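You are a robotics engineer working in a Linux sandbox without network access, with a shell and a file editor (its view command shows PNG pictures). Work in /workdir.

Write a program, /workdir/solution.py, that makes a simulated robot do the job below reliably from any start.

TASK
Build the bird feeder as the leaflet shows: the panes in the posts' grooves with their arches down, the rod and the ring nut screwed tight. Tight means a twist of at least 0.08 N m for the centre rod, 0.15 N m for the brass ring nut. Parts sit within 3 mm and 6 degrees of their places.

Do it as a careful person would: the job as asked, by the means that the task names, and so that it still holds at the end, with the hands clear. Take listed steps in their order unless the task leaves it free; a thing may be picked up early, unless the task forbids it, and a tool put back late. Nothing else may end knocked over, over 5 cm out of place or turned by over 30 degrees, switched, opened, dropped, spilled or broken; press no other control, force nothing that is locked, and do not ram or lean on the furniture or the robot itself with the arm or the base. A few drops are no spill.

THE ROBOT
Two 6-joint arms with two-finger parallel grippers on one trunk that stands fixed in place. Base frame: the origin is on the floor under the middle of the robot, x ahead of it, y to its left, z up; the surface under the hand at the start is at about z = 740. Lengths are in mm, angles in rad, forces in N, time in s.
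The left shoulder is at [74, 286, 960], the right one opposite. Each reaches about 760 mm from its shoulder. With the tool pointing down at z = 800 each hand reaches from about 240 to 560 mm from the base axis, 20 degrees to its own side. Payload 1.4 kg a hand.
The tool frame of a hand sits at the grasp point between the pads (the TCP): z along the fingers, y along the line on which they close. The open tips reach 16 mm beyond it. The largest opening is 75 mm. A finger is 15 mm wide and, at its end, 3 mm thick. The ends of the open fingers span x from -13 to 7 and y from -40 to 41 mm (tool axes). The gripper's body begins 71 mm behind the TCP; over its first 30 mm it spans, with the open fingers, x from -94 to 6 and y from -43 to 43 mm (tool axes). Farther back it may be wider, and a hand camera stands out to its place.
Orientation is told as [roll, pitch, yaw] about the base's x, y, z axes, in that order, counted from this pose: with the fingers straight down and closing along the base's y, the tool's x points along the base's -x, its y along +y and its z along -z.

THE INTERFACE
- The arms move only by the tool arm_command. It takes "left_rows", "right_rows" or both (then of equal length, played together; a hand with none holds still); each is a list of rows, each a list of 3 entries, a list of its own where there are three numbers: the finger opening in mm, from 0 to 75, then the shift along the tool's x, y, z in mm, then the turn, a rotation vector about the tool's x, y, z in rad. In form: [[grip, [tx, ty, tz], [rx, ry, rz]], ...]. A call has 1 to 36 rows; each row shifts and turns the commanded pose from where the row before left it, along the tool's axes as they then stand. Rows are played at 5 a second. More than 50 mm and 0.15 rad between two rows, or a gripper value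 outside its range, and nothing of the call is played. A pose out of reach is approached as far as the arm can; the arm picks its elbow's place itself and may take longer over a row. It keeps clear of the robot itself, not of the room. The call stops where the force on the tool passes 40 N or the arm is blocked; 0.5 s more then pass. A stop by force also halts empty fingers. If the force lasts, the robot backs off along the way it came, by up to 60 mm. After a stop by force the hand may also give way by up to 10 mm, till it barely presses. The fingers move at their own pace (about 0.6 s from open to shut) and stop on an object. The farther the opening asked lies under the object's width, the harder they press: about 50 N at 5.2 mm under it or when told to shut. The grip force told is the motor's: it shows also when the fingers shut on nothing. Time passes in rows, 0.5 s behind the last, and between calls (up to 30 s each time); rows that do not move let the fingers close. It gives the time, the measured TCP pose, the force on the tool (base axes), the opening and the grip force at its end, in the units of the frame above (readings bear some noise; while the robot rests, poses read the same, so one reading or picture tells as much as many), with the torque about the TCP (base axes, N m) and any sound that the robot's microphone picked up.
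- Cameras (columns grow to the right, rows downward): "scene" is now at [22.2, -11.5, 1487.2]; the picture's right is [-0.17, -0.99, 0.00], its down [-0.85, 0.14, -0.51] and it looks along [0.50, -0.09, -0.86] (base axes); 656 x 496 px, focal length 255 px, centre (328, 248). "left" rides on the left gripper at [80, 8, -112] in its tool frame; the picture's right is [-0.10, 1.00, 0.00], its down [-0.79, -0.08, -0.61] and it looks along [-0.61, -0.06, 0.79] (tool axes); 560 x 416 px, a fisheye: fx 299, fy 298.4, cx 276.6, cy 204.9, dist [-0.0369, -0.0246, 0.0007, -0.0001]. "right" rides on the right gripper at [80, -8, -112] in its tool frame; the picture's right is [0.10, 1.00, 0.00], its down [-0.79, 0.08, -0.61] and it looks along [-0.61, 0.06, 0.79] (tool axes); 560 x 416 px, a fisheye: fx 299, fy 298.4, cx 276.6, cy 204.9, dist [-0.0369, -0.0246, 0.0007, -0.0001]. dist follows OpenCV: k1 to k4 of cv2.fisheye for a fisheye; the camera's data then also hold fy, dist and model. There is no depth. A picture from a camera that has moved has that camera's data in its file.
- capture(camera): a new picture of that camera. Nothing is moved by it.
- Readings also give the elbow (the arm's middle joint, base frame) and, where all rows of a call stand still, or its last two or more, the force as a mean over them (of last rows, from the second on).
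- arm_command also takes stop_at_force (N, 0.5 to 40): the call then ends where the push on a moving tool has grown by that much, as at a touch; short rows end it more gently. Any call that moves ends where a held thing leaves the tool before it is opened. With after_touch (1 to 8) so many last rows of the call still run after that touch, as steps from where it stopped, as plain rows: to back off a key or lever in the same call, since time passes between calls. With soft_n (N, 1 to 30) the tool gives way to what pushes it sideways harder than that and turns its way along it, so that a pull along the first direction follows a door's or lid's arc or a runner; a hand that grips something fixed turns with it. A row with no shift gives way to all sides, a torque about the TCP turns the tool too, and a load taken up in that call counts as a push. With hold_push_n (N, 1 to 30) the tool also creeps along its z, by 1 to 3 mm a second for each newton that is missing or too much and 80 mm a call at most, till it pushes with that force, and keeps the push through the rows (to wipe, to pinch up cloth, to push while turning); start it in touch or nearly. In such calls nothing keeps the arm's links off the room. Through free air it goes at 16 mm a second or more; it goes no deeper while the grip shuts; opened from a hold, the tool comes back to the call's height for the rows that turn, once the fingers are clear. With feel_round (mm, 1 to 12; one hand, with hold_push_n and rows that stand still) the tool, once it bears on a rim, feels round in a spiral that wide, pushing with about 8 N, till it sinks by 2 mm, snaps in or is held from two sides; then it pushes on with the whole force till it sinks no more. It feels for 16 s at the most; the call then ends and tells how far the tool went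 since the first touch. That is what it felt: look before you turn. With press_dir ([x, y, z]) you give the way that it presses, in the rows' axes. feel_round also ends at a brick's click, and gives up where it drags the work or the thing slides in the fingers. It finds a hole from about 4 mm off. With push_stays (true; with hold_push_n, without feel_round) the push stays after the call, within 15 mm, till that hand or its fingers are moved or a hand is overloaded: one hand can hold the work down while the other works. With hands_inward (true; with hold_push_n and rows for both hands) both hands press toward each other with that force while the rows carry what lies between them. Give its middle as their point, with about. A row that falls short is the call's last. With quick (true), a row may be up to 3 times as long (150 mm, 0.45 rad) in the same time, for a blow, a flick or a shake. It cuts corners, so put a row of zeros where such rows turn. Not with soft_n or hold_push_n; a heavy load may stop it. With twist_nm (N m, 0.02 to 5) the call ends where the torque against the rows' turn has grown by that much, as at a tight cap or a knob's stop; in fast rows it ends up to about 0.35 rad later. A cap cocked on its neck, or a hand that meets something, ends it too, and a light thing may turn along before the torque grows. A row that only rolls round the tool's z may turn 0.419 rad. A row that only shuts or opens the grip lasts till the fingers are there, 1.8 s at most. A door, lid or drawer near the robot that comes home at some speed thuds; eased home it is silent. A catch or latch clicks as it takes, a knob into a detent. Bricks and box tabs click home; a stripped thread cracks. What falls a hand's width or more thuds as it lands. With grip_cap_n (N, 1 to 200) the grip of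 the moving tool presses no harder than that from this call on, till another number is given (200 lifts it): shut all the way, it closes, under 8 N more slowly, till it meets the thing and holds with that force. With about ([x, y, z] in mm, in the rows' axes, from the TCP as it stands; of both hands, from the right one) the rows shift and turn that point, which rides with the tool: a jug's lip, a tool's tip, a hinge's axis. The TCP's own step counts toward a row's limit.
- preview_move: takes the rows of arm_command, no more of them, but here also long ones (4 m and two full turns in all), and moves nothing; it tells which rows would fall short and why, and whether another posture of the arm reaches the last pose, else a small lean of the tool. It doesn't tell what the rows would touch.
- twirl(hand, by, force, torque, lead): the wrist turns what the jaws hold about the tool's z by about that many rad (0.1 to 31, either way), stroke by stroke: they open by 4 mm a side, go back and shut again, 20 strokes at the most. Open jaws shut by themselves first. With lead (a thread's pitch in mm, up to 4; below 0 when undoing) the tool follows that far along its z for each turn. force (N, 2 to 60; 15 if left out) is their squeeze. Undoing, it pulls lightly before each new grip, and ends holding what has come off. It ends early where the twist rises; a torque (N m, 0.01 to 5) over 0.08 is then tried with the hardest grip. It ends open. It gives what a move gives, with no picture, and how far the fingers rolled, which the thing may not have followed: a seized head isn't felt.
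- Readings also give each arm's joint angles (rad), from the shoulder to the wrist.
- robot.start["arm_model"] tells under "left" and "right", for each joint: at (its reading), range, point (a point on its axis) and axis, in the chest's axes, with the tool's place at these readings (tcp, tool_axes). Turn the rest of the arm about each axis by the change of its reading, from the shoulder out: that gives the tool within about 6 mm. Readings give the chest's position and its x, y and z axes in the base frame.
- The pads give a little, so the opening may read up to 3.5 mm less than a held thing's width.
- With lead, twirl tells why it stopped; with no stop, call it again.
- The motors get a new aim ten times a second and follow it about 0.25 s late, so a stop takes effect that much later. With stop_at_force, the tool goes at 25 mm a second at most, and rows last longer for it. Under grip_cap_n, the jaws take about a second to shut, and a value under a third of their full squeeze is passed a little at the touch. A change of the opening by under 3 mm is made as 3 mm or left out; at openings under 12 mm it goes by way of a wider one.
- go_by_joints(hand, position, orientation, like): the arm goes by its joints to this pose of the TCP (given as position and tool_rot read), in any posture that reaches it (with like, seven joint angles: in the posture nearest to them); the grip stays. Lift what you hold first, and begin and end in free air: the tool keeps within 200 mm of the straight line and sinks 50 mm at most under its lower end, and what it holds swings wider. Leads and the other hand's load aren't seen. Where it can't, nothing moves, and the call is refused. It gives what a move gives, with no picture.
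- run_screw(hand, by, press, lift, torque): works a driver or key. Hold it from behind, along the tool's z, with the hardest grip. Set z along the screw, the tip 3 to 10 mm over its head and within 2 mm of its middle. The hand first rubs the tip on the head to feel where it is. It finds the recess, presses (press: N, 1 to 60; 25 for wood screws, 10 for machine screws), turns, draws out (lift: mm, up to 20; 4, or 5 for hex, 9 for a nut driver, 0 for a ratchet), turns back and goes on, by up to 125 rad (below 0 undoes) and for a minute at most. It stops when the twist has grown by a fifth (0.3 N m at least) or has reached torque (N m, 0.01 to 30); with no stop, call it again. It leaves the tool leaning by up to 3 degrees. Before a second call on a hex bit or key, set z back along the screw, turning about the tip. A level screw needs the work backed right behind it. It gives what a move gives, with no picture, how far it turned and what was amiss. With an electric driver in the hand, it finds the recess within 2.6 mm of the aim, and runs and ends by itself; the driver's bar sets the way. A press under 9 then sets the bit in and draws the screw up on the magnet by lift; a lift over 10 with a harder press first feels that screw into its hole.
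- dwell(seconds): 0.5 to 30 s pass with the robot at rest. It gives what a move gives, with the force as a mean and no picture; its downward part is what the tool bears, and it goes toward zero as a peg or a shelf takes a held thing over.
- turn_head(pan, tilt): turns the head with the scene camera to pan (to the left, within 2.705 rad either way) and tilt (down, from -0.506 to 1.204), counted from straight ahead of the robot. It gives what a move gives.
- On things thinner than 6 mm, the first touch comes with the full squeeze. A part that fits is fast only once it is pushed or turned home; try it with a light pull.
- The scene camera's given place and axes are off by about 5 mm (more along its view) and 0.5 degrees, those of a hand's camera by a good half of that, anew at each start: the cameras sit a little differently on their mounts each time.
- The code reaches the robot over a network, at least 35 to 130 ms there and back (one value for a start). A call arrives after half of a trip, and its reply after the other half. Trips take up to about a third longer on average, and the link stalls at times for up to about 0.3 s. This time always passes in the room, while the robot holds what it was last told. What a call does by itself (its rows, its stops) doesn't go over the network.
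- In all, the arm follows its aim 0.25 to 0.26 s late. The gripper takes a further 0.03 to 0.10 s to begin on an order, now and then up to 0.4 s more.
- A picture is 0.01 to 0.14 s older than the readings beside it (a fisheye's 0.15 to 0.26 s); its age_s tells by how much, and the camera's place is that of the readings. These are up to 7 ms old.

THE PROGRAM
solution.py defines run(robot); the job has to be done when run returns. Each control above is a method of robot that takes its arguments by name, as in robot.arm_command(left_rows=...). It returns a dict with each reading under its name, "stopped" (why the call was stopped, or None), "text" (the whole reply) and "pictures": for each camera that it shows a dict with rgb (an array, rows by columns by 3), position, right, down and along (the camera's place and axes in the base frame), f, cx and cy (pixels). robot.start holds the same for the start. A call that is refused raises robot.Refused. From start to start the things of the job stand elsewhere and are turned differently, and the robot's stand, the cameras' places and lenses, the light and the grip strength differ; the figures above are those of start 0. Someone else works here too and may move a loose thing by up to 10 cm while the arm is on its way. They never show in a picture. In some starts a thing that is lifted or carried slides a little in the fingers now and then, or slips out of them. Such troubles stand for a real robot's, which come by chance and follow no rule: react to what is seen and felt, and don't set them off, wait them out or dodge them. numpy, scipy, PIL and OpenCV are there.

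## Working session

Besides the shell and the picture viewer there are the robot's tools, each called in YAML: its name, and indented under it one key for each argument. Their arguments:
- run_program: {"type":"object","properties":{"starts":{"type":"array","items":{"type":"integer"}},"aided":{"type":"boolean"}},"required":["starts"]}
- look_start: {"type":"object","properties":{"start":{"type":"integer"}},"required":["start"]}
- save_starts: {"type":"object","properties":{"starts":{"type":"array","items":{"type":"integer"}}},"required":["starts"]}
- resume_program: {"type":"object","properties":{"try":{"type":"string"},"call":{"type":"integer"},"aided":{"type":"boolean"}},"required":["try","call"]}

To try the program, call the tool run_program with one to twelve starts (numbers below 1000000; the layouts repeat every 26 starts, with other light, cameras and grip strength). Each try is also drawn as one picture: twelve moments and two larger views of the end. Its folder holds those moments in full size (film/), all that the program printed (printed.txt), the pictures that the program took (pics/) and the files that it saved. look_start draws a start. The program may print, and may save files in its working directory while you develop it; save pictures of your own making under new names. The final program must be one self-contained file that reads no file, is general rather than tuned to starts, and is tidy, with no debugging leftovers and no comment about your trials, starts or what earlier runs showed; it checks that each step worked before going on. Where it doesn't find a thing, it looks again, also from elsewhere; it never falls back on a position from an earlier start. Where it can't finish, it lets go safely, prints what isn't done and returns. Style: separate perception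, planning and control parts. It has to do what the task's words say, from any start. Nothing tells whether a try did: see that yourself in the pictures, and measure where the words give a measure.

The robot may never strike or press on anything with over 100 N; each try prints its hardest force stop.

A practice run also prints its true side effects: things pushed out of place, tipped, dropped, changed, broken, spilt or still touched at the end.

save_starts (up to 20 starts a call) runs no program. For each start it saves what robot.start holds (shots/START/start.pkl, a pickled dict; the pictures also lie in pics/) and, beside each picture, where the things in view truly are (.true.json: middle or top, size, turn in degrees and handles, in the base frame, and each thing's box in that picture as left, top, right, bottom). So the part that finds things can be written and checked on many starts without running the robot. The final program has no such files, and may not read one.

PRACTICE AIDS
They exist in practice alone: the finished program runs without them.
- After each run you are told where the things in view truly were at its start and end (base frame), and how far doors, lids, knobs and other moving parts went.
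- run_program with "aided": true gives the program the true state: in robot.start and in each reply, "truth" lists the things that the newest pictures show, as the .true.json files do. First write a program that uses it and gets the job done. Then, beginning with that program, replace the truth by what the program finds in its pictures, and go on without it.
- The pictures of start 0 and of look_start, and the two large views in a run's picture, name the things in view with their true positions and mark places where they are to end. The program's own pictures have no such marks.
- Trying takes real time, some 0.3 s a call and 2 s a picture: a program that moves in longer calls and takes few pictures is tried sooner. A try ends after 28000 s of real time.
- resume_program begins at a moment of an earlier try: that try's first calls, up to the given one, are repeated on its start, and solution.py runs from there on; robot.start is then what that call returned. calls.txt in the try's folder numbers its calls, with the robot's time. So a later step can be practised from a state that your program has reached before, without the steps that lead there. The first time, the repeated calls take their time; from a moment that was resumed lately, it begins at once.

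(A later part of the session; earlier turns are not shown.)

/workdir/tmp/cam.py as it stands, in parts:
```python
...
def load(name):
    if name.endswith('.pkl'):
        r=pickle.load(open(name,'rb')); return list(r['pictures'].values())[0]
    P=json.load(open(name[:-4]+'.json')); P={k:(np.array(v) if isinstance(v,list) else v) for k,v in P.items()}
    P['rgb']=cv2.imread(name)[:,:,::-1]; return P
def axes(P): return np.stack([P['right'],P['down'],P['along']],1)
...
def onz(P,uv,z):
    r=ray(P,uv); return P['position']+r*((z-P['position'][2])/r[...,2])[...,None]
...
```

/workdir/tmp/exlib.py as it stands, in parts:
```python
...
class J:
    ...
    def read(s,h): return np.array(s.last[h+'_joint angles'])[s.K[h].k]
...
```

View /workdir/tmp/a.png

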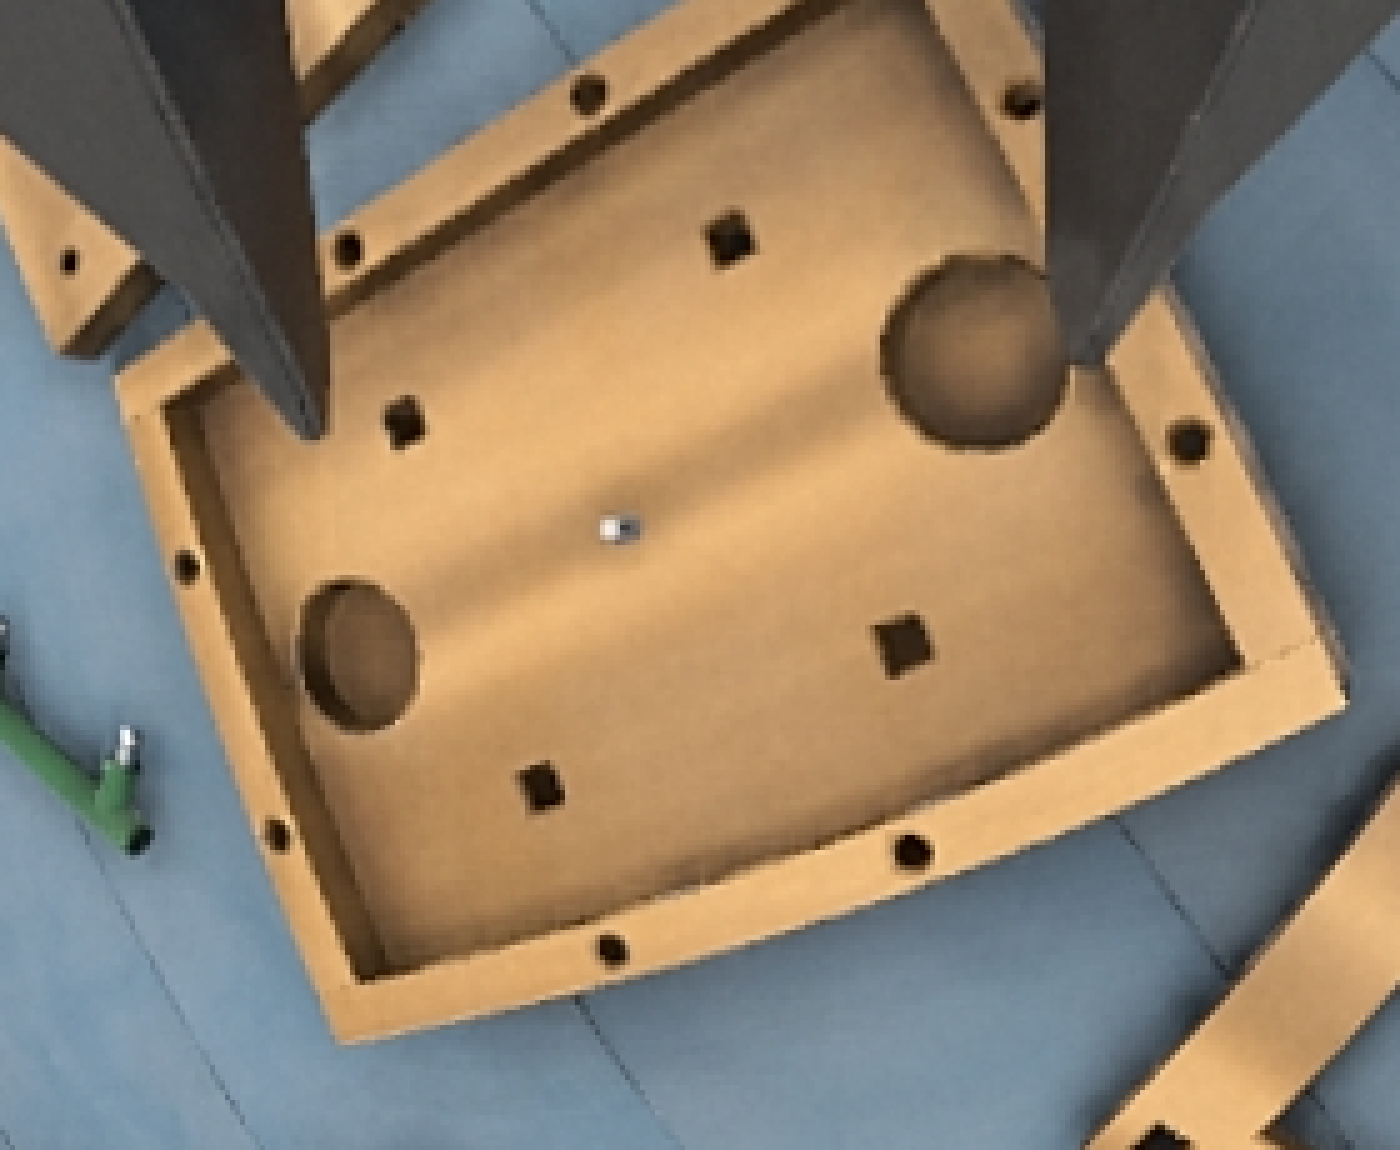

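```bash
mkdir -p /workdir/src; cd /workdir/src; cat > a_geom.py <<'E'
"""Builds the bird feeder with two arms, guided by the hand cameras.

The file has five parts: geometry, the shapes of the things, perception, planning, and control with the job's steps.
Lengths are in mm, angles in rad; a pose is a 4 x 4 matrix.
"""
import itertools
import math

import cv2
import numpy as np
from scipy.spatial import ConvexHull

cv2.setNumThreads(1)

# ======================================================================================================================
# Geometry
# ======================================================================================================================

X, Y, Z = np.eye(3)
PI = math.pi
TOOL_DOWN = np.diag([-1.0, 1.0, -1.0])


def vec(*values):
    return np.array(values, float)


def norm(v):
    return float(np.linalg.norm(v))


def unit(v):
    v = np.asarray(v, float)
    return v / (np.linalg.norm(v, axis=-1, keepdims=True) + 1e-12)


def cross(a, b):
    a, b = np.asarray(a), np.asarray(b)
    return np.stack([a[..., 1] * b[..., 2] - a[..., 2] * b[..., 1], a[..., 2] * b[..., 0] - a[..., 0] * b[..., 2],
                     a[..., 0] * b[..., 1] - a[..., 1] * b[..., 0]], -1)


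def wrap(angle, period=2 * PI):
    return (angle + period / 2) % period - period / 2


def rot(v):
    """The rotation matrix of a rotation vector."""
    return cv2.Rodrigues(np.asarray(v, float))[0]


def rotvec(r):
    """The rotation vector of a rotation matrix."""
    w = vec(r[2, 1] - r[1, 2], r[0, 2] - r[2, 0], r[1, 0] - r[0, 1]) / 2
    s, c = norm(w), (r[0, 0] + r[1, 1] + r[2, 2] - 1) / 2
    if c < -0.99:
        return cv2.Rodrigues(np.ascontiguousarray(r[:3, :3]))[0].ravel()
    return w * math.atan2(s, c) / s if s > 1e-9 else w


def pose(p=(0, 0, 0), r=None):
    t = np.eye(4)
    t[:3, 3] = p
    if r is not None:
        t[:3, :3] = r
    return t


def shift(x, y, z):
    return pose((x, y, z))


def turn(v):
    return pose(r=rot(v))


def flat(x, y, z, yaw):
    return pose((x, y, z), rot(Z * yaw))


def yaw_of(t):
    return math.atan2(t[1, 0], t[0, 0])


def inv(t):
    return pose(-t[:3, :3].T @ t[:3, 3], t[:3, :3].T)


def carry(t, points):
    return np.asarray(points, float) @ t[:3, :3].T + t[:3, 3]


def step(v):
    """The pose of a shift v[:3] and a rotation vector v[3:]."""
    return pose(v[:3], rot(v[3:]))


def offset(a, b):
    """The step that leads from pose a to pose b, in a's axes."""
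    d = inv(a) @ b
    return np.r_[d[:3, 3], rotvec(d)]


def angle_between(a, b):
    return math.atan2(norm(cross(a, b)), float(np.dot(a, b)))


def rotation_onto(a, b):
    """The least rotation that takes direction a to direction b."""
    return rot(unit(cross(a, b)) * angle_between(a, b))
E
cat > b_shape.py <<'E'


# ======================================================================================================================
# Shapes
# ======================================================================================================================

LIT, SKIN, ANY = range(3)


class Shape:
    """A thing's convex solids (for hiding and for collisions) and the edges by which it is found in pictures.

    A LIT edge borders a face that is brighter than what lies beyond it, a SKIN edge is an outline that has the
    thing's colour on its inner side, and an ANY edge is an outline of any contrast.
    """

    def __init__(self, colour):
        self.colour = colour
        self.solids, self.rounds, self._edges = [], [], []
        self.edges = None

    def solid(self, corners):
        corners = np.asarray(corners, float)
        planes = np.unique(ConvexHull(corners).equations.round(5), axis=0)
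        self.solids.append((planes, corners))

    def line(self, a, b, face, other, kind, pitch=4.0):
        """An edge from a to b between a face and another, both given by their normals."""
        a, b = np.asarray(a, float), np.asarray(b, float)
        n = max(2, round(norm(b - a) / pitch))
        margin = min(0.3, 1.5 / norm(b - a))
        for s in np.linspace(margin, 1 - margin, n):
            self._edges.append(np.r_[a + s * (b - a), unit(b - a), unit(face), unit(other), kind])

    def square(self, x, y, z, half_x, half_y, hole=False, pitch=4.0):
        """The LIT border of a level face, or of a hole in it."""
        for d, e, half, length in ((X, Y, half_x, half_y), (Y, X, half_y, half_x)):
            for s in (-1, 1):
                middle = vec(x, y, z) + s * half * d
                self.line(middle - length * e, middle + length * e, Z, -s * d if hole else s * d, LIT, pitch)

    def circle(self, t, radius, face, slope, kind, hole=False):
        """A circle round the z of pose t, between a face that looks along face * z and a wall that rises by slope."""
        for a in np.linspace(0, 2 * PI, int(np.clip(radius * 2.2, 12, 48)), endpoint=False):
            out = t[:3, :3] @ vec(math.cos(a), math.sin(a), 0)
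            wall = unit((-out if hole else out) + slope * t[:3, 2])
            self._edges.append(np.r_[t[:3, 3] + radius * out, cross(t[:3, 2], out), face * t[:3, 2], wall, kind])

    def box(self, low, high, kind=None, pitch=4.0):
        ends = np.array([low, high], float)
        self.solid(list(itertools.product(*ends.T)))
        if kind is None:
            return
        for i, j, k in ((0, 1, 2), (1, 2, 0), (2, 0, 1)):
            for sj, sk in itertools.product((0, 1), (0, 1)):
                a, b = ends.copy()
                a[j] = b[j] = ends[sj, j]
                a[k] = b[k] = ends[sk, k]
                self.line(a, b, np.eye(3)[j] * (2 * sj - 1), np.eye(3)[k] * (2 * sk - 1), kind, pitch)

    def cone(self, t, z0, r0, z1, r1, kind=SKIN, ends=(True, True)):
        """A cylinder or a frustum round the z of pose t."""
        a = np.linspace(0, 2 * PI, 12, endpoint=False)
        self.solid(carry(t, np.vstack([np.c_[r * np.cos(a), r * np.sin(a), np.full(12, z)]
                                       for z, r in ((z0, r0), (z1, r1))])))
        if kind is None:
            return
        self.rounds.append((t, z0, r0, z1, r1, kind))
        for shown, z, r, face in zip(ends, (z0, z1), (r0, r1), (-1, 1)):
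            if shown:
                self.circle(t @ shift(0, 0, z), r, face, (r0 - r1) / (z1 - z0), kind)

    def done(self):
        self.edges = np.array(self._edges).reshape(-1, 13)
        corners = np.vstack([c for _, c in self.solids])
        self.middle = (corners.min(0) + corners.max(0)) / 2
        self.radius = float(np.linalg.norm(corners - self.middle, axis=1).max())
        most = max(len(p) for p, _ in self.solids)
        self.planes = np.array([np.vstack([p] + [p[:1]] * (most - len(p))) for p, _ in self.solids])
        self.corners = corners
        return self

    def outline(self, eye):
        """The edges that face an eye: their points, directions along and outward, and kinds."""
        e = self.edges
        sight = unit(eye - e[:, :3])
        face, other = (e[:, 6:9] * sight).sum(1), (e[:, 9:12] * sight).sum(1)
        lit = e[:, 12] == LIT
        shown = np.where(lit, face > 0.2, face * other < 0)
        outward = np.where(lit[:, None], e[:, 9:12] - e[:, 6:9] * (e[:, 6:9] * e[:, 9:12]).sum(1, keepdims=True),
                           e[:, 6:9] + e[:, 9:12])
        rows = [np.c_[e[:, :6], outward, e[:, 12]][shown]]
        for t, z0, r0, z1, r1, kind in self.rounds:
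            x, y, z = carry(inv(t), eye)
            cosine = (r0 + (r1 - r0) * (z - z0) / (z1 - z0)) / (math.hypot(x, y) + 1e-9)
            if abs(cosine) > 0.97:
                continue
            length = math.hypot(z1 - z0, r1 - r0)
            margin = min(0.3, 1.5 / length)
            s = np.linspace(margin, 1 - margin, max(2, round(length / 3)))[:, None]
            for side in (-1, 1):
                a = math.atan2(y, x) + side * math.acos(cosine)
                out = vec(math.cos(a), math.sin(a), 0)
                p0, p1 = carry(t, [out * r0 + Z * z0, out * r1 + Z * z1])
                rest = np.r_[unit(p1 - p0), t[:3, :3] @ (out + Z * (r0 - r1) / (z1 - z0)), kind]
                rows.append(np.c_[p0 + s * (p1 - p0), np.tile(rest, (len(s), 1))])
        rows = np.vstack(rows)
        return rows[:, :3], rows[:, 3:6], unit(rows[:, 6:9]), rows[:, 9].astype(int)

    def hides(self, eye, points, swell=0.0):
        """Which points the solids hide from an eye (all in the shape's frame)."""
        normals, offsets = self.planes[..., :3], self.planes[..., 3]
        start = (normals @ eye + offsets - swell)[..., None]
        slope = normals @ (points - eye).T
        with np.errstate(divide="ignore", invalid="ignore"):
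            s = -start / slope
        enter = np.where(slope < 0, s, -np.inf).max(1)
        leave = np.where(slope >= 0, s, np.inf).min(1)
        return ((enter < leave) & (enter < 1) & (leave > 0)).any(0)

    def distance(self, points):
        """A lower bound of each point's distance from the solids (in the shape's frame)."""
        return (self.planes[..., :3] @ points.T + self.planes[..., 3:]).max(1).min(0)
E
cd ../tmp; cat > an4.py <<'E'
from exlib import *
from cam import *
from scipy.optimize import least_squares
D=pickle.load(open(f'../runs/005_start13/log.pkl','rb'))
Ls=[L for L in D['log'] if L['kind']=='pic']
P=Ls[18]['pic']
def px(u,v): return np.array([559-(150+(u+.5)/5-.5),415-(170+(v+.5)/5-.5)])
B=[t for t in D['start']['truth'] if t['name']=='feeder base'][0]; C=np.array(B['centre']); Rz=Rot.from_euler('z',B['yaw'],degrees=True).as_matrix()
pts={'c1':(114,377),'c2':(340,1045),'c3':(1347,705),'i1':(164,408),'i2':(360,980),'i3':(1243,660),'h1':(348,249),'h2':(588,95),'h3':(1020,102),'h4':(1188,442),'h5':(912,851),'h6':(611,948),'h7':(276,833),'h8':(187,565),
's1':(404,421),'s2':(730,238),'s3':(902,645),'s4':(541,787),'r1':(360,655),'r2':(978,352),'st':(612,528)}
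for k,v in pts.items():
    print(k,((onz(P,px(*v),779 if k[0] in 'cih' else 764)-C)@Rz).round(1))
E
python3 an4.py
```

```text
c1 [ 99.4 -87.1  20. ]
c2 [103.2  84.3  20. ]
c3 [-123.2   91.9   20. ]
i1 [ 86.1 -72.2  20. ]
i2 [89.2 70.5 20. ]
i3 [-110.2   76.    20. ]
h1 [ 20.9 -79.9  20. ]
h2 [-45.2 -79.   20. ]
h3 [-120.   -30.6   20. ]
h4 [-118.    37.6   20. ]
h5 [-42.1  82.4  20. ]
h6 [24.2 80.  20. ]
h7 [96.1 31.9 20. ]
h8 [ 94.2 -34.7  20. ]
s1 [ 31.7 -44.    5. ]
s2 [-55.  -42.2   5. ]
s3 [-51.8  46.    5. ]
s4 [33.6 42.9  5. ]
r1 [65.7 -0.5  5. ]
r2 [-89.5   2.7   5. ]
st [-6.  -0.8  5. ]
```

```bash
cd /workdir/src; cat > d_vision.py <<'E'


# ======================================================================================================================
# Perception: pictures, edges and the fitting of poses
# ======================================================================================================================

class Node:
    """A pose that hangs on a parent's; with a shape it is a thing that can be seen and hit."""

    def __init__(self, t, parent=None, shape=None, name=""):
        self.t, self.parent, self.shape, self.name = t, parent, shape, name

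    def world(self):
        return self.t if self.parent is None else self.parent.world() @ self.t

    def hangs_on(self, other):
        return self is other or (self.parent is not None and self.parent.hangs_on(other))

    def move_to(self, parent):
        self.t = self.world() if parent is None else inv(parent.world()) @ self.world()
        self.parent = parent


class View:
    """One picture and the camera's node (x right, y down, z along)."""

    def __init__(self, picture, node):
        self.node = node
        self.rgb = picture["rgb"].astype(np.float32)
        self.focal = vec(picture["f"], picture.get("fy", picture["f"]))
        self.centre = vec(picture["cx"], picture["cy"])
        self.dist = np.array(picture["dist"], float) if picture.get("model") == "fisheye" else None
        self.size = np.array(self.rgb.shape[1::-1])

    def _stretch(self, angle):
        a2, k = angle * angle, self.dist
        return 1 + a2 * (k[0] + a2 * (k[1] + a2 * (k[2] + a2 * k[3])))

    def pixels(self, c):
        """Where points, given in the camera's axes, show."""
        if self.dist is None:
            return c[..., :2] / np.maximum(c[..., 2:], 1e-3) * self.focal + self.centre
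        r = np.hypot(c[..., :1], c[..., 1:2]) + 1e-9
        angle = np.minimum(np.arctan2(r, c[..., 2:]), 1.4)
        return c[..., :2] * (angle * self._stretch(angle) / r) * self.focal + self.centre

    def project(self, points):
        return self.pixels(carry(inv(self.node.world()), points))

    def rays(self, pixels):
        xy = (np.asarray(pixels, float) - self.centre) / self.focal
        depth = np.ones_like(xy[..., :1])
        if self.dist is not None:
            r = np.linalg.norm(xy, axis=-1, keepdims=True) + 1e-9
            angle = r
            for _ in range(10):
                angle = r / self._stretch(angle)
            xy, depth = xy * np.sin(angle) / r, np.cos(angle)
        return unit(np.concatenate([xy, depth], -1)) @ self.node.world()[:3, :3].T

    def eye(self):
        return self.node.world()[:3, 3]

    def on_level(self, pixels, z):
        rays, eye = self.rays(pixels), self.eye()
        return eye + rays * (z - eye[2]) / np.minimum(rays[..., 2:], -1e-3)

    def inside(self, pixels, margin=4):
        within = ((pixels > margin) & (pixels < self.size - 1 - margin)).all(-1)
        if self.dist is not None:
            within &= np.linalg.norm((pixels - self.centre) / self.focal, axis=-1) < 0.9
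        return within

    def sample(self, pixels):
        return cv2.remap(self.rgb, pixels.astype(np.float32), None, cv2.INTER_LINEAR, borderMode=cv2.BORDER_REPLICATE)


def likeness(rgb, colour):
    """A value that is higher on a thing of this colour than on what may lie behind it."""
    r, g, b = np.moveaxis(np.log(rgb + 12.0), -1, 0)
    if colour == "wood":
        return r - b
    if colour == "red":
        return 2 * (r - g)
    if colour == "green":
        return 2 * g - r - b - np.abs(r - b) * 0.5
    if colour == "glass":
        return 2 * (g - r) - 2 * np.maximum(b - g, 0)
    if colour == "yellow":
        return (r + g) / 2 - b
    if colour == "blue":
        return b - r
    return -(r + g + b) / 3


class Trace:
    """The visible edge points of one thing in one view, and the edges that the picture has near them."""

    def __init__(self, view, thing, others):
        self.view, self.thing = view, thing
        t, eye = thing.world(), view.eye()
        points, along, outward, kind = thing.shape.outline(carry(inv(t), eye))
        world = carry(t, points)
        pixels = view.project(world)
        tangent = view.project(world + along @ t[:3, :3].T) - pixels
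        out = view.project(world + outward @ t[:3, :3].T) - pixels
        normal = unit(tangent[:, ::-1] * (1, -1))
        normal *= np.where((normal * out).sum(1) < 0, -1, 1)[:, None]
        scale = view.focal[0] / np.linalg.norm(world - eye, axis=1)
        keep = view.inside(pixels) & (np.linalg.norm(tangent, axis=1) > 0.25 * scale)
        lifted = world + unit(eye - world) * 1.2 + outward @ t[:3, :3].T * 0.3
        for other in others:
            back = inv(other.world())
            if keep.any() and in_front(other.shape, carry(back, eye), carry(back, lifted[keep])):
                swell = 0.0 if other is thing else 1.0
                keep[keep] = ~other.shape.hides(carry(back, eye), carry(back, lifted[keep]), swell)
        self.points, self.kind, self.normal, self.pixels = points[keep], kind[keep], normal[keep], pixels[keep]
        self.found, self.strength = self.pixels.copy(), np.zeros(len(self.points))

    def responses(self, reach):
        """How much each place on each point's normal, in half pixels, looks like that point's edge."""
        s = np.arange(-2 * reach - 6, 2 * reach + 7) / 2
        rgb = self.view.sample(self.pixels[:, None] + s[None, :, None] * self.normal[:, None])
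        change = rgb[:, 4:-8] - rgb[:, 8:-4]
        contrast = np.sqrt((change ** 2).mean(2))
        like = likeness(rgb, self.thing.shape.colour)
        agrees = np.clip((like[:, 2:-10] - like[:, 10:-2]) / 0.2, 0, 1)
        lit = change[..., 0] if self.thing.shape.colour == "wood" else change.mean(2)
        kind = self.kind[:, None]
        slope = np.where(kind == LIT, np.maximum(lit, 0), contrast)
        return s[6:-6], slope, slope / (slope + 15) * np.where(kind == SKIN, agrees, 1)

    def search(self, reach):
        if not len(self.points):
            return
        s, slope, score = self.responses(reach)
        peak = (slope[:, 1:-1] >= slope[:, :-2]) & (slope[:, 1:-1] > slope[:, 2:]) & (slope[:, 1:-1] > 5)
        score = score[:, 1:-1] * peak
        best = (score * np.exp(-0.7 * (s[1:-1] / reach) ** 2)).argmax(1)
        rows = np.arange(len(best))
        a, b, c = (slope[rows, best + k] for k in range(3))
        at = s[best + 1] + np.clip(0.25 * (a - c) / np.minimum(a - 2 * b + c, -1e-6), -0.25, 0.25)
        self.found = self.pixels + at[:, None] * self.normal
        self.strength = np.where(score[rows, best] > 0.2, score[rows, best], 0)

    def misfit(self):
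        now = self.view.project(carry(self.thing.world(), self.points))
        return ((self.found - now) * self.normal).sum(1)

    def share(self, tolerance=1.0):
        """The share of the visible edge points that have an edge at their place."""
        return float(((np.abs(self.misfit()) < tolerance) & (self.strength > 0)).sum()) / max(len(self.points), 1)

    def gradient(self):
        """The world points and how their misfit falls as they move."""
        world = carry(self.thing.world(), self.points)
        moved = self.view.project(world[:, None] + np.vstack([np.zeros(3), 0.1 * np.eye(3)]))
        return world, ((moved[:, 1:] - moved[:, :1]) * self.normal[:, None]).sum(2) / 0.1


def in_front(shape, eye, points):
    """Whether a shape's bounding ball meets any line of sight."""
    sight = points - eye
    s = np.clip(sight @ (shape.middle - eye) / (sight ** 2).sum(1), 0, 1)
    return bool((np.linalg.norm(eye + s[:, None] * sight - shape.middle, axis=1) < shape.radius + 2).any())


class Belief:
    """What is known of a node's pose beforehand: its present value, with a spread along and round its own axes."""

    def __init__(self, node, spread):
        self.node, self.mean = node, node.t.copy()
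        spread = np.asarray(spread, float)
        self.weight = np.diag(spread ** -2.0) if spread.ndim == 1 else np.linalg.inv(spread)
        self.covariance = np.linalg.inv(self.weight)


def adjust(traces, beliefs, tolerance, rounds=3):
    """Moves the believed nodes till the edge points lie on the edges found; gives the pictures' weight matrix."""
    n = 6 * len(beliefs)
    for _ in range(rounds):
        seen, pull = np.zeros((n, n)), np.zeros(n)
        for trace in traces:
            if not len(trace.points):
                continue
            misfit, (world, gradient) = trace.misfit(), trace.gradient()
            weight = trace.strength * np.maximum(1 - (misfit / tolerance) ** 2, 0) ** 2 / max(0.3 * tolerance, 0.5) ** 2
            jacobian = np.zeros((len(misfit), n))
            for i, belief in enumerate(beliefs):
                sign = int(trace.thing.hangs_on(belief.node)) - int(trace.view.node.hangs_on(belief.node))
                if sign:
                    t = belief.node.world()
                    jacobian[:, 6 * i:6 * i + 3] = sign * gradient @ t[:3, :3]
                    jacobian[:, 6 * i + 3:6 * i + 6] = sign * cross(world - t[:3, 3], gradient) @ t[:3, :3]
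            seen += jacobian.T @ (jacobian * weight[:, None])
            pull += jacobian.T @ (weight * misfit)
        total = seen.copy()
        for i, belief in enumerate(beliefs):
            part = slice(6 * i, 6 * i + 6)
            total[part, part] += belief.weight
            pull[part] -= belief.weight @ offset(belief.mean, belief.node.t)
        covariance = np.linalg.inv(total)
        for i, belief in enumerate(beliefs):
            part = slice(6 * i, 6 * i + 6)
            belief.node.t = belief.node.t @ step((covariance @ pull)[part])
            belief.covariance = covariance[part, part]
    return seen


def fit(pairs, beliefs, others, reaches=(6, 4, 2)):
    """Fits the believed nodes to the (view, thing) pairs, searching ever nearer; gives the traces and their weight."""
    for reach in reaches:
        traces = [Trace(view, thing, others) for view, thing in pairs]
        for trace in traces:
            trace.search(reach)
        adjust(traces, beliefs, 1.2 * reach, 2)
        seen = adjust(traces, beliefs, max(0.6 * reach, 1.3), 2)
    return traces, seen


def best_slide(traces, reach, turns=(0.0,)):
    """The slide and turn in the picture that lay the traces best on edges: (score, slide, turn, pivot)."""
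    traces = [trace for trace in traces if len(trace.points)]
    pixels = np.vstack([trace.pixels for trace in traces])
    normal = np.vstack([trace.normal for trace in traces])
    pivot = pixels.mean(0)
    lever = ((pixels - pivot)[:, ::-1] * (-1, 1) * normal).sum(1)
    wide = int(1.42 * reach + np.abs(lever).max() * max(turns) + 2)
    score = np.vstack([trace.responses(wide)[2] for trace in traces]).astype(np.float32)
    score = cv2.blur(cv2.dilate(score, np.ones((1, 3), np.uint8)), (5, 1))
    slides = np.array(list(itertools.product(np.arange(-reach, reach + 0.1, max(1.0, reach / 14)), repeat=2)))
    rows = np.arange(0, len(pixels), len(pixels) // 300 + 1)
    best = (-1.0, None, 0.0, pivot)
    for angle in turns:
        at = np.rint(2 * (slides @ normal[rows].T + angle * lever[rows] + wide)).astype(int)
        total = score[rows, at].mean(1) * (1 - 0.1 * (slides ** 2).sum(1) / reach ** 2)
        if total.max() > best[0]:
            best = (float(total.max()), slides[total.argmax()], angle, pivot)
    return best


def slide_into_place(view, things, beliefs, others, reach, turns=(0.0,)):
    """A first, coarse fit: moves the believed nodes so that the things slide onto the edges that suit them best."""
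    traces = [Trace(view, thing, others) for thing in things]
    if sum(len(trace.points) for trace in traces) < 8:
        return 0.0
    score, slide, angle, pivot = best_slide(traces, reach, turns)
    for trace in traces:
        trace.found = trace.pixels + slide + angle * (trace.pixels - pivot)[:, ::-1] * (-1, 1)
        trace.strength[:] = 100.0
    adjust(traces, beliefs, 4.0 * reach + 20)
    return score
E
cd ../tmp; cat > lib.py <<'E'
import glob,pickle,sys,time
_src=''.join(open(f).read() for f in sorted(glob.glob('/workdir/src/[a-z]_*.py')))
open('/workdir/tmp/_all.py','w').write(_src)
from _all import *
np.set_printoptions(precision=3,suppress=True,linewidth=200)
def campose(P): 
    M=np.stack([P['right'],P['down'],P['along']],1); u,_,vt=np.linalg.svd(M); return pose(P['position'],u@vt)
def draw(view,traces,scale=2,crop=None,flip=True):
    im=cv2.resize(view.rgb.astype(np.uint8)[:,:,::-1],None,fx=scale,fy=scale,interpolation=cv2.INTER_CUBIC)
    for tr in traces:
        if not len(tr.points): continue
        now=view.project(carry(tr.thing.world(),tr.points)); ok=(np.abs(tr.misfit())<1)&(tr.strength>0)
        for u,o in zip(now,ok): cv2.circle(im,tuple(np.rint(((u+.5)*scale-.5)*16).astype(int)),14,(0,255,0) if o else (0,0,255),-1,cv2.LINE_AA,4)
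    if flip: im=im[::-1,::-1]
    if crop: im=im[int(crop[1]*scale):int(crop[3]*scale),int(crop[0]*scale):int(crop[2]*scale)]
    return np.ascontiguousarray(im)
def grid(ims,cols,out):
    ims=list(ims)
    while len(ims)%cols: ims.append(np.zeros_like(ims[0]))
    cv2.imwrite(out,np.vstack([np.hstack(ims[i:i+cols]) for i in range(0,len(ims),cols)]))
E
cat > an5.py <<'E'
from lib import *
def base_shape(p):
    rim,floor,wall,hx,hy,hs,hr,sq,sh,rx,rr=p
    s=Shape('wood')
    s.box((-120,-90,0),(120,90,floor))
    for k in(-1,1):
        s.box((-120,min(k*90,k*(90-wall)),floor),(120,max(k*90,k*(90-wall)),rim)); s.box((min(k*120,k*(120-wall)),-90,floor),(max(k*120,k*(120-wall)),90,rim))
        s.circle(shift(k*rx,0,floor),rr,1,0,LIT,True)
        for m in(-1,1):
            s.circle(shift(k*hx,m*hs,rim),hr,1,0,LIT,True); s.circle(shift(k*hs,m*hy,rim),hr,1,0,LIT,True)
            s.square(k*sq,m*sq,floor,sh,sh,True,2.5)
    s.square(0,0,rim,120,90,pitch=8); s.square(0,0,rim,120-wall,90-wall,True,pitch=8)
    return s.done()
def fingers():
    s=Shape('dark')
    for k in(-1,1): s.solid([(-13,k*36,17),(8,k*36,17),(-13,k*42,17),(8,k*42,17),(-94,k*36,-71),(8,k*36,-71),(-94,k*62,-71),(8,k*62,-71)])
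    s.box((-94,-60,-110),(6,60,-71))
    return s.done()
from scipy.spatial.transform import Rotation as Rot
def toolpose(r,h): return pose(r[h+'_position'],Rot.from_euler('xyz',r[h+'_tool_rot']).as_matrix()@TOOL_DOWN)
if __name__=='__main__':
  p=np.array([30,18,14,113,83,35,3.5,46,5,82,20.]); S=base_shape(p); F=fingers()
  D=pickle.load(open(f'../runs/005_start13/log.pkl','rb'))
  B=[t for t in D['start']['truth'] if t['name']=='feeder base'][0]
  base=Node(flat(*B['centre'][:2],740,np.radians(B['yaw'])),None,S); ims=[]
  for L in [L for L in D['log'] if L['kind']=='pic'][16:28:2]:
    t0=time.time()
    tool=Node(toolpose(L['r'],L['hand']),None,F); cam=Node(campose(L['pic'])); cam.move_to(tool); v=View(L['pic'],cam)
    b=[Belief(tool,[6,6,6,.07,.07,.07])]
    sc=slide_into_place(v,[base],b,[base,tool],30,np.arange(-3,4)*0.03)
    tr,_=fit([(v,base)],b,[base,tool],(8,6,4,2)); e=offset(b[0].mean,tool.t)
    print(round(sc,2),round(tr[0].share(),2),e[:3],np.degrees(e[3:]),time.time()-t0); ims.append(draw(v,tr,1.5,(90,130,470,416)))
  grid(ims,3,'a.png')
E
python3 an5.py
```

```text
0.63 0.81 [-2.135  1.653  4.877] [-0.857  1.878 -1.701] 0.055428504943847656
0.64 0.79 [-3.789  0.02   2.019] [-1.225  1.729 -1.505] 0.041473388671875
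0.5 0.76 [0.381 1.948 6.375] [-1.875 -0.674 -1.24 ] 0.039044857025146484
0.41 0.79 [-2.652 -8.033 14.659] [1.602 2.087 0.491] 0.03756880760192871
0.33 0.73 [-0.866 -6.708 19.908] [ 2.036  1.491 -0.788] 0.03693842887878418
0.39 0.78 [11.98  -0.958 13.701] [-1.96   2.258  0.579] 0.046356201171875
```

View /workdir/tmp/a.png

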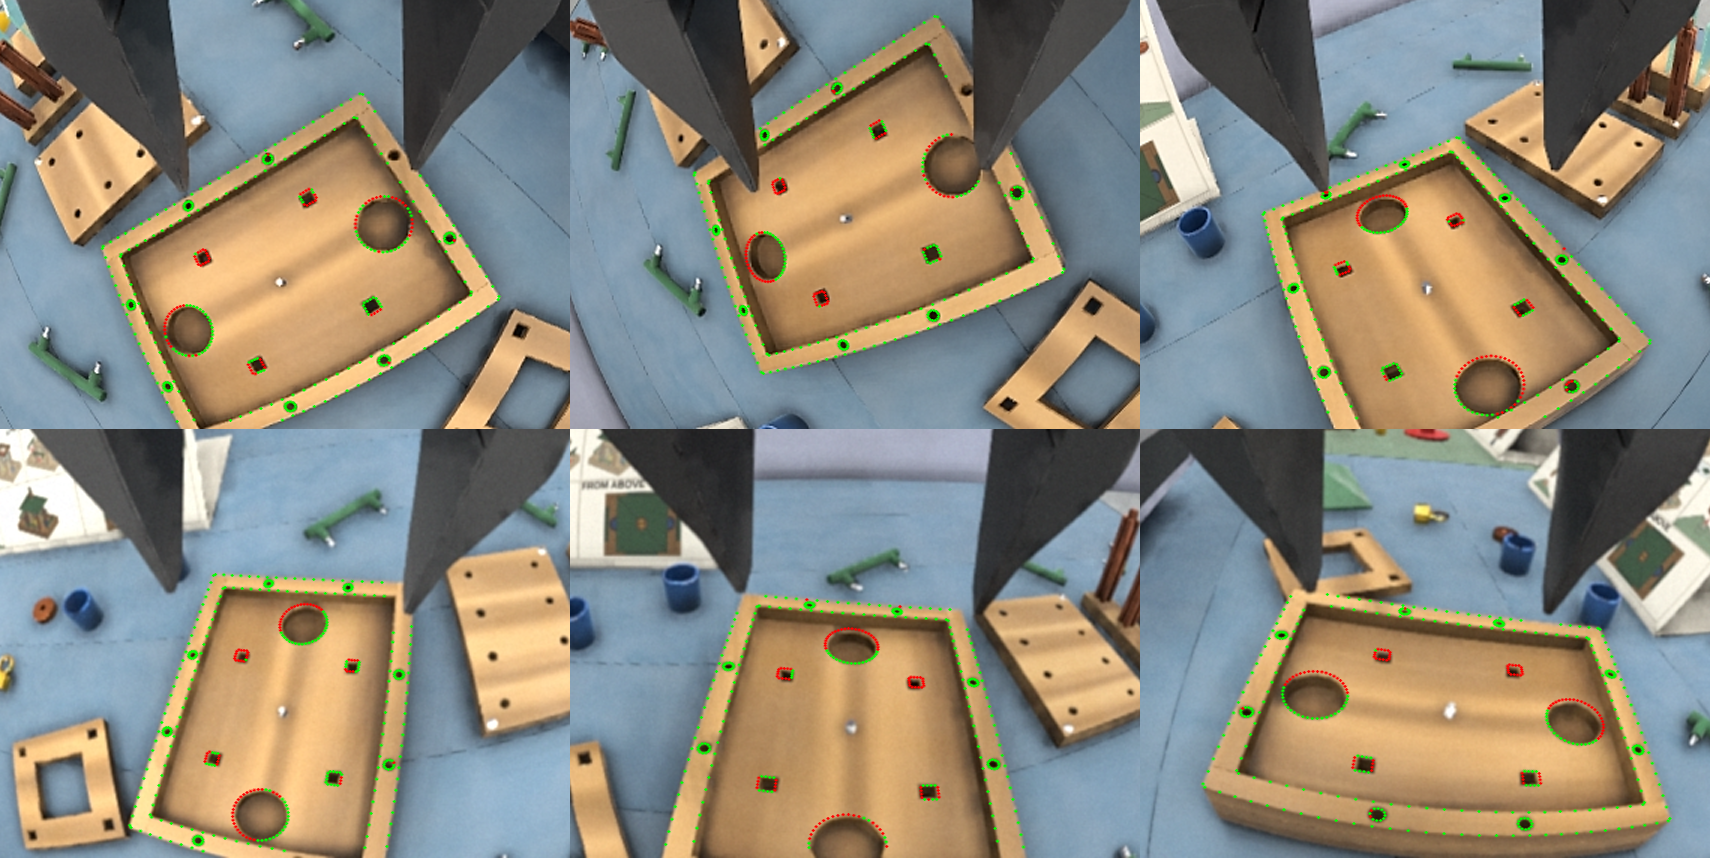

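```bash
cd /workdir/tmp; cat > ba.py <<'E'
from lib import *
from scipy.spatial import cKDTree
from scipy.spatial.transform import Rotation as Rot
def toolpose(r,h): return pose(r[h+'_position'],Rot.from_euler('xyz',r[h+'_tool_rot']).as_matrix()@TOOL_DOWN)
def ba_step(traces,beliefs,builder,p,sd,things,tol=1.5,p0=None):
    """joint step on shape parameters (dict) and beliefs; things: nodes whose shape is builder(p)"""
    keys=[k for k in p if sd.get(k,0)>0]; m=len(keys); n=m+6*len(beliefs)
    sh=[builder({**p,k:p[k]+0.003}) for k in keys]
    H=np.zeros((n,n)); g=np.zeros(n); res=[]
    for tr in traces:
        if not len(tr.points): continue
        mis=tr.misfit(); world,grad=tr.gradient(); w=tr.strength*np.maximum(1-(mis/tol)**2,0)**2/0.25
        J=np.zeros((len(mis),n)); res.append(mis[w>0])
        if any(tr.thing is t for t in things):
            T=tr.thing.world(); eye=carry(inv(T),tr.view.eye())
            for i,s in enumerate(sh):
                Q=s.outline(eye)[0]; d,idx=cKDTree(Q).query(tr.points); dd=np.where((d<0.02)[:,None],Q[idx]-tr.points,0)/0.003
                J[:,i]=((dd@T[:3,:3].T)*grad).sum(1)
        for i,b in enumerate(beliefs):
            sign=int(tr.thing.hangs_on(b.node))-int(tr.view.node.hangs_on(b.node))
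            if sign:
                t=b.node.world(); J[:,m+6*i:m+6*i+3]=sign*grad@t[:3,:3]; J[:,m+6*i+3:m+6*i+6]=sign*cross(world-t[:3,3],grad)@t[:3,:3]
        c=np.nonzero(np.abs(J).sum(0))[0]; Jc=J[:,c]
        H[np.ix_(c,c)]+=Jc.T@(Jc*w[:,None]); g[c]+=Jc.T@(w*mis)
    for i,k in enumerate(keys):
        H[i,i]+=sd[k]**-2
        if p0: g[i]-=(p[k]-p0[k])*sd[k]**-2
    for i,b in enumerate(beliefs):
        s=slice(m+6*i,m+6*i+6); H[s,s]+=b.weight; g[s]-=b.weight@offset(b.mean,b.node.t)
    C=np.linalg.inv(H); d=C@g
    for i,k in enumerate(keys): p[k]+=d[i]
    for i,b in enumerate(beliefs): b.node.t=b.node.t@step(d[m+6*i:m+6*i+6])
    S=builder(p)
    for t in things: t.shape=S
    return {k:(round(p[k],2),round(np.sqrt(C[i,i]),2)) for i,k in enumerate(keys)},np.concatenate(res).std()
def bundle(pairs,beliefs,builder,p,sd,things,others,reaches=(4,3,3,2,2,2)):
    p0=dict(p)
    for r in reaches:
        traces=[Trace(v,t,others(v)) for v,t in pairs]
        for tr in traces: tr.search(r)
        out=ba_step(traces,beliefs,builder,p,sd,things,max(1.3,r*0.9),p0)
    print(', '.join(f'{k}={v[0]}±{v[1]}' for k,v in out[0].items()),'rms %.2f'%out[1])
    traces=[Trace(v,t,others(v)) for v,t in pairs]
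    for tr in traces: tr.search(2)
    return traces
E
cat > an6.py <<'E'
from ba import *
from an5 import fingers
import an5
keys='rim floor wall hx hy hs hr sq sh rx rr'.split()
def B(p):
    s=Shape('wood'); rim,floor,wall,hx,hy,hs,hr,sq,sh,rx,rr=[p[k] for k in keys]; L,W=p['L'],p['W']
    s.box((-120,-90,0),(120,90,floor))
    for k in(-1,1):
        s.box((-120,min(k*90,k*(90-wall)),floor),(120,max(k*90,k*(90-wall)),rim)); s.box((min(k*120,k*(120-wall)),-90,floor),(max(k*120,k*(120-wall)),90,rim))
        s.circle(shift(k*rx,0,floor),rr,1,0,LIT,True)
        for m in(-1,1):
            s.circle(shift(k*hx,m*hs,rim),hr,1,0,LIT,True); s.circle(shift(k*hs,m*hy,rim),hr,1,0,LIT,True)
            s.square(k*sq,m*sq,floor,sh,sh,True,2.4)
    s.square(0,0,rim,L,W,pitch=7.7); s.square(0,0,rim,L-wall,W-wall,True,pitch=7.7)
    return s.done()
F=fingers(); out={}
for st in (9,13,17):
  p=dict(zip(keys,[30,16,14,113,83,35,3.5,45,5,82,20.]),L=120,W=90); S=B(p)
  D=pickle.load(open(f'../runs/005_start{st}/log.pkl','rb'))
  T=[t for t in D['start']['truth'] if t['name']=='feeder base'][0]
  base=Node(flat(*T['centre'][:2],740,np.radians(T['yaw'])),None,S); pairs=[];bel=[];Ls=[]
  for L in [L for L in D['log'] if L['kind']=='pic' and L['hand']!='scene']:
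    tool=Node(toolpose(L['r'],L['hand']),None,F); cam=Node(campose(L['pic'])); cam.move_to(tool); v=View(L['pic'],cam)
    b=[Belief(tool,[10,10,10,.07,.07,.07])]
    sc=slide_into_place(v,[base],b,[base,tool],34,np.arange(-3,4)*0.03)
    tr,_=fit([(v,base)],b,[base,tool],(8,6,4,2))
    if tr[0].share()>0.6: pairs.append((v,base)); bel+=b; Ls.append(L)
    else: print('bad',tr[0].share())
  trs=bundle(pairs,bel,B,p,{**{k:2 for k in keys},'rim':0,'hx':0,'L':1,'W':1},[base],lambda v:[base,v.node.parent])
  print(np.round([t.share() for t in trs],2))
  out[st]=dict(start={k:v for k,v in D['start'].items() if k!='pictures'},obs=[dict(hand=L['hand'],q=np.array(L['r'][L['hand']+'_joint angles']),cmd=L['cmd'][L['hand']],read=b.mean,true=b.node.t,mount=v.node.t,r=L['r']) for L,b,(v,_) in zip(Ls,bel,pairs)],moves=[L for L in D['log'] if L['kind']=='move'])
pickle.dump(out,open('cal1.pkl','wb'))
E
time python3 an6.py
```

```text
floor=15.71±0.02, wall=14.49±0.02, hy=83.02±0.03, hs=35.03±0.02, hr=3.46±0.01, sq=45.04±0.02, sh=4.65±0.01, rx=81.62±0.02, rr=18.66±0.01, L=120.29±0.03, W=90.23±0.03 rms 0.36
[0.96 1.   1.   0.98 0.98 0.96 0.98 0.99 0.99 0.97 0.99 1.   0.99 0.99 0.96 0.95 0.99 0.96 0.98 0.99 0.99 1.   0.99 0.98 1.   0.98 0.99 0.97 0.99 0.99 0.95 0.99 1.   0.94 0.98 0.97 0.99 1.   0.97
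 0.98 0.99 0.99 0.98 0.98]
floor=15.7±0.02, wall=14.21±0.02, hy=83.03±0.03, hs=35.03±0.02, hr=3.65±0.01, sq=45.02±0.02, sh=4.79±0.01, rx=81.72±0.03, rr=18.82±0.01, L=120.12±0.03, W=90.15±0.03 rms 0.36
[0.97 0.98 0.99 0.97 0.99 0.99 0.96 0.98 0.99 0.99 0.99 0.99 0.98 0.98 0.98 0.98 0.99 0.99 0.99 1.   0.98 0.98 0.99 0.99 0.98 1.   0.97 0.97 0.99 0.98 0.98 0.98 0.99 0.93 0.99 0.99 0.94 0.99 0.96
 0.98 0.97 0.97 0.97 0.99]
floor=15.69±0.02, wall=14.27±0.02, hy=82.96±0.03, hs=35.01±0.02, hr=3.58±0.01, sq=45.03±0.02, sh=4.78±0.01, rx=81.72±0.03, rr=18.82±0.01, L=120.15±0.03, W=90.16±0.03 rms 0.37
[0.94 0.98 1.   0.99 0.98 0.93 0.99 0.97 1.   0.99 1.   0.99 0.98 1.   0.94 0.98 0.99 0.99 0.99 0.99 0.99 0.98 1.   1.   0.98 0.96 1.   0.98 0.99 0.98 0.96 0.96 1.   1.   1.   0.99 0.98 0.97 0.99
 1.   0.98 1.   0.99 0.96]
real	0m15.577s
user	0m16.674s
sys	0m0.845s
```

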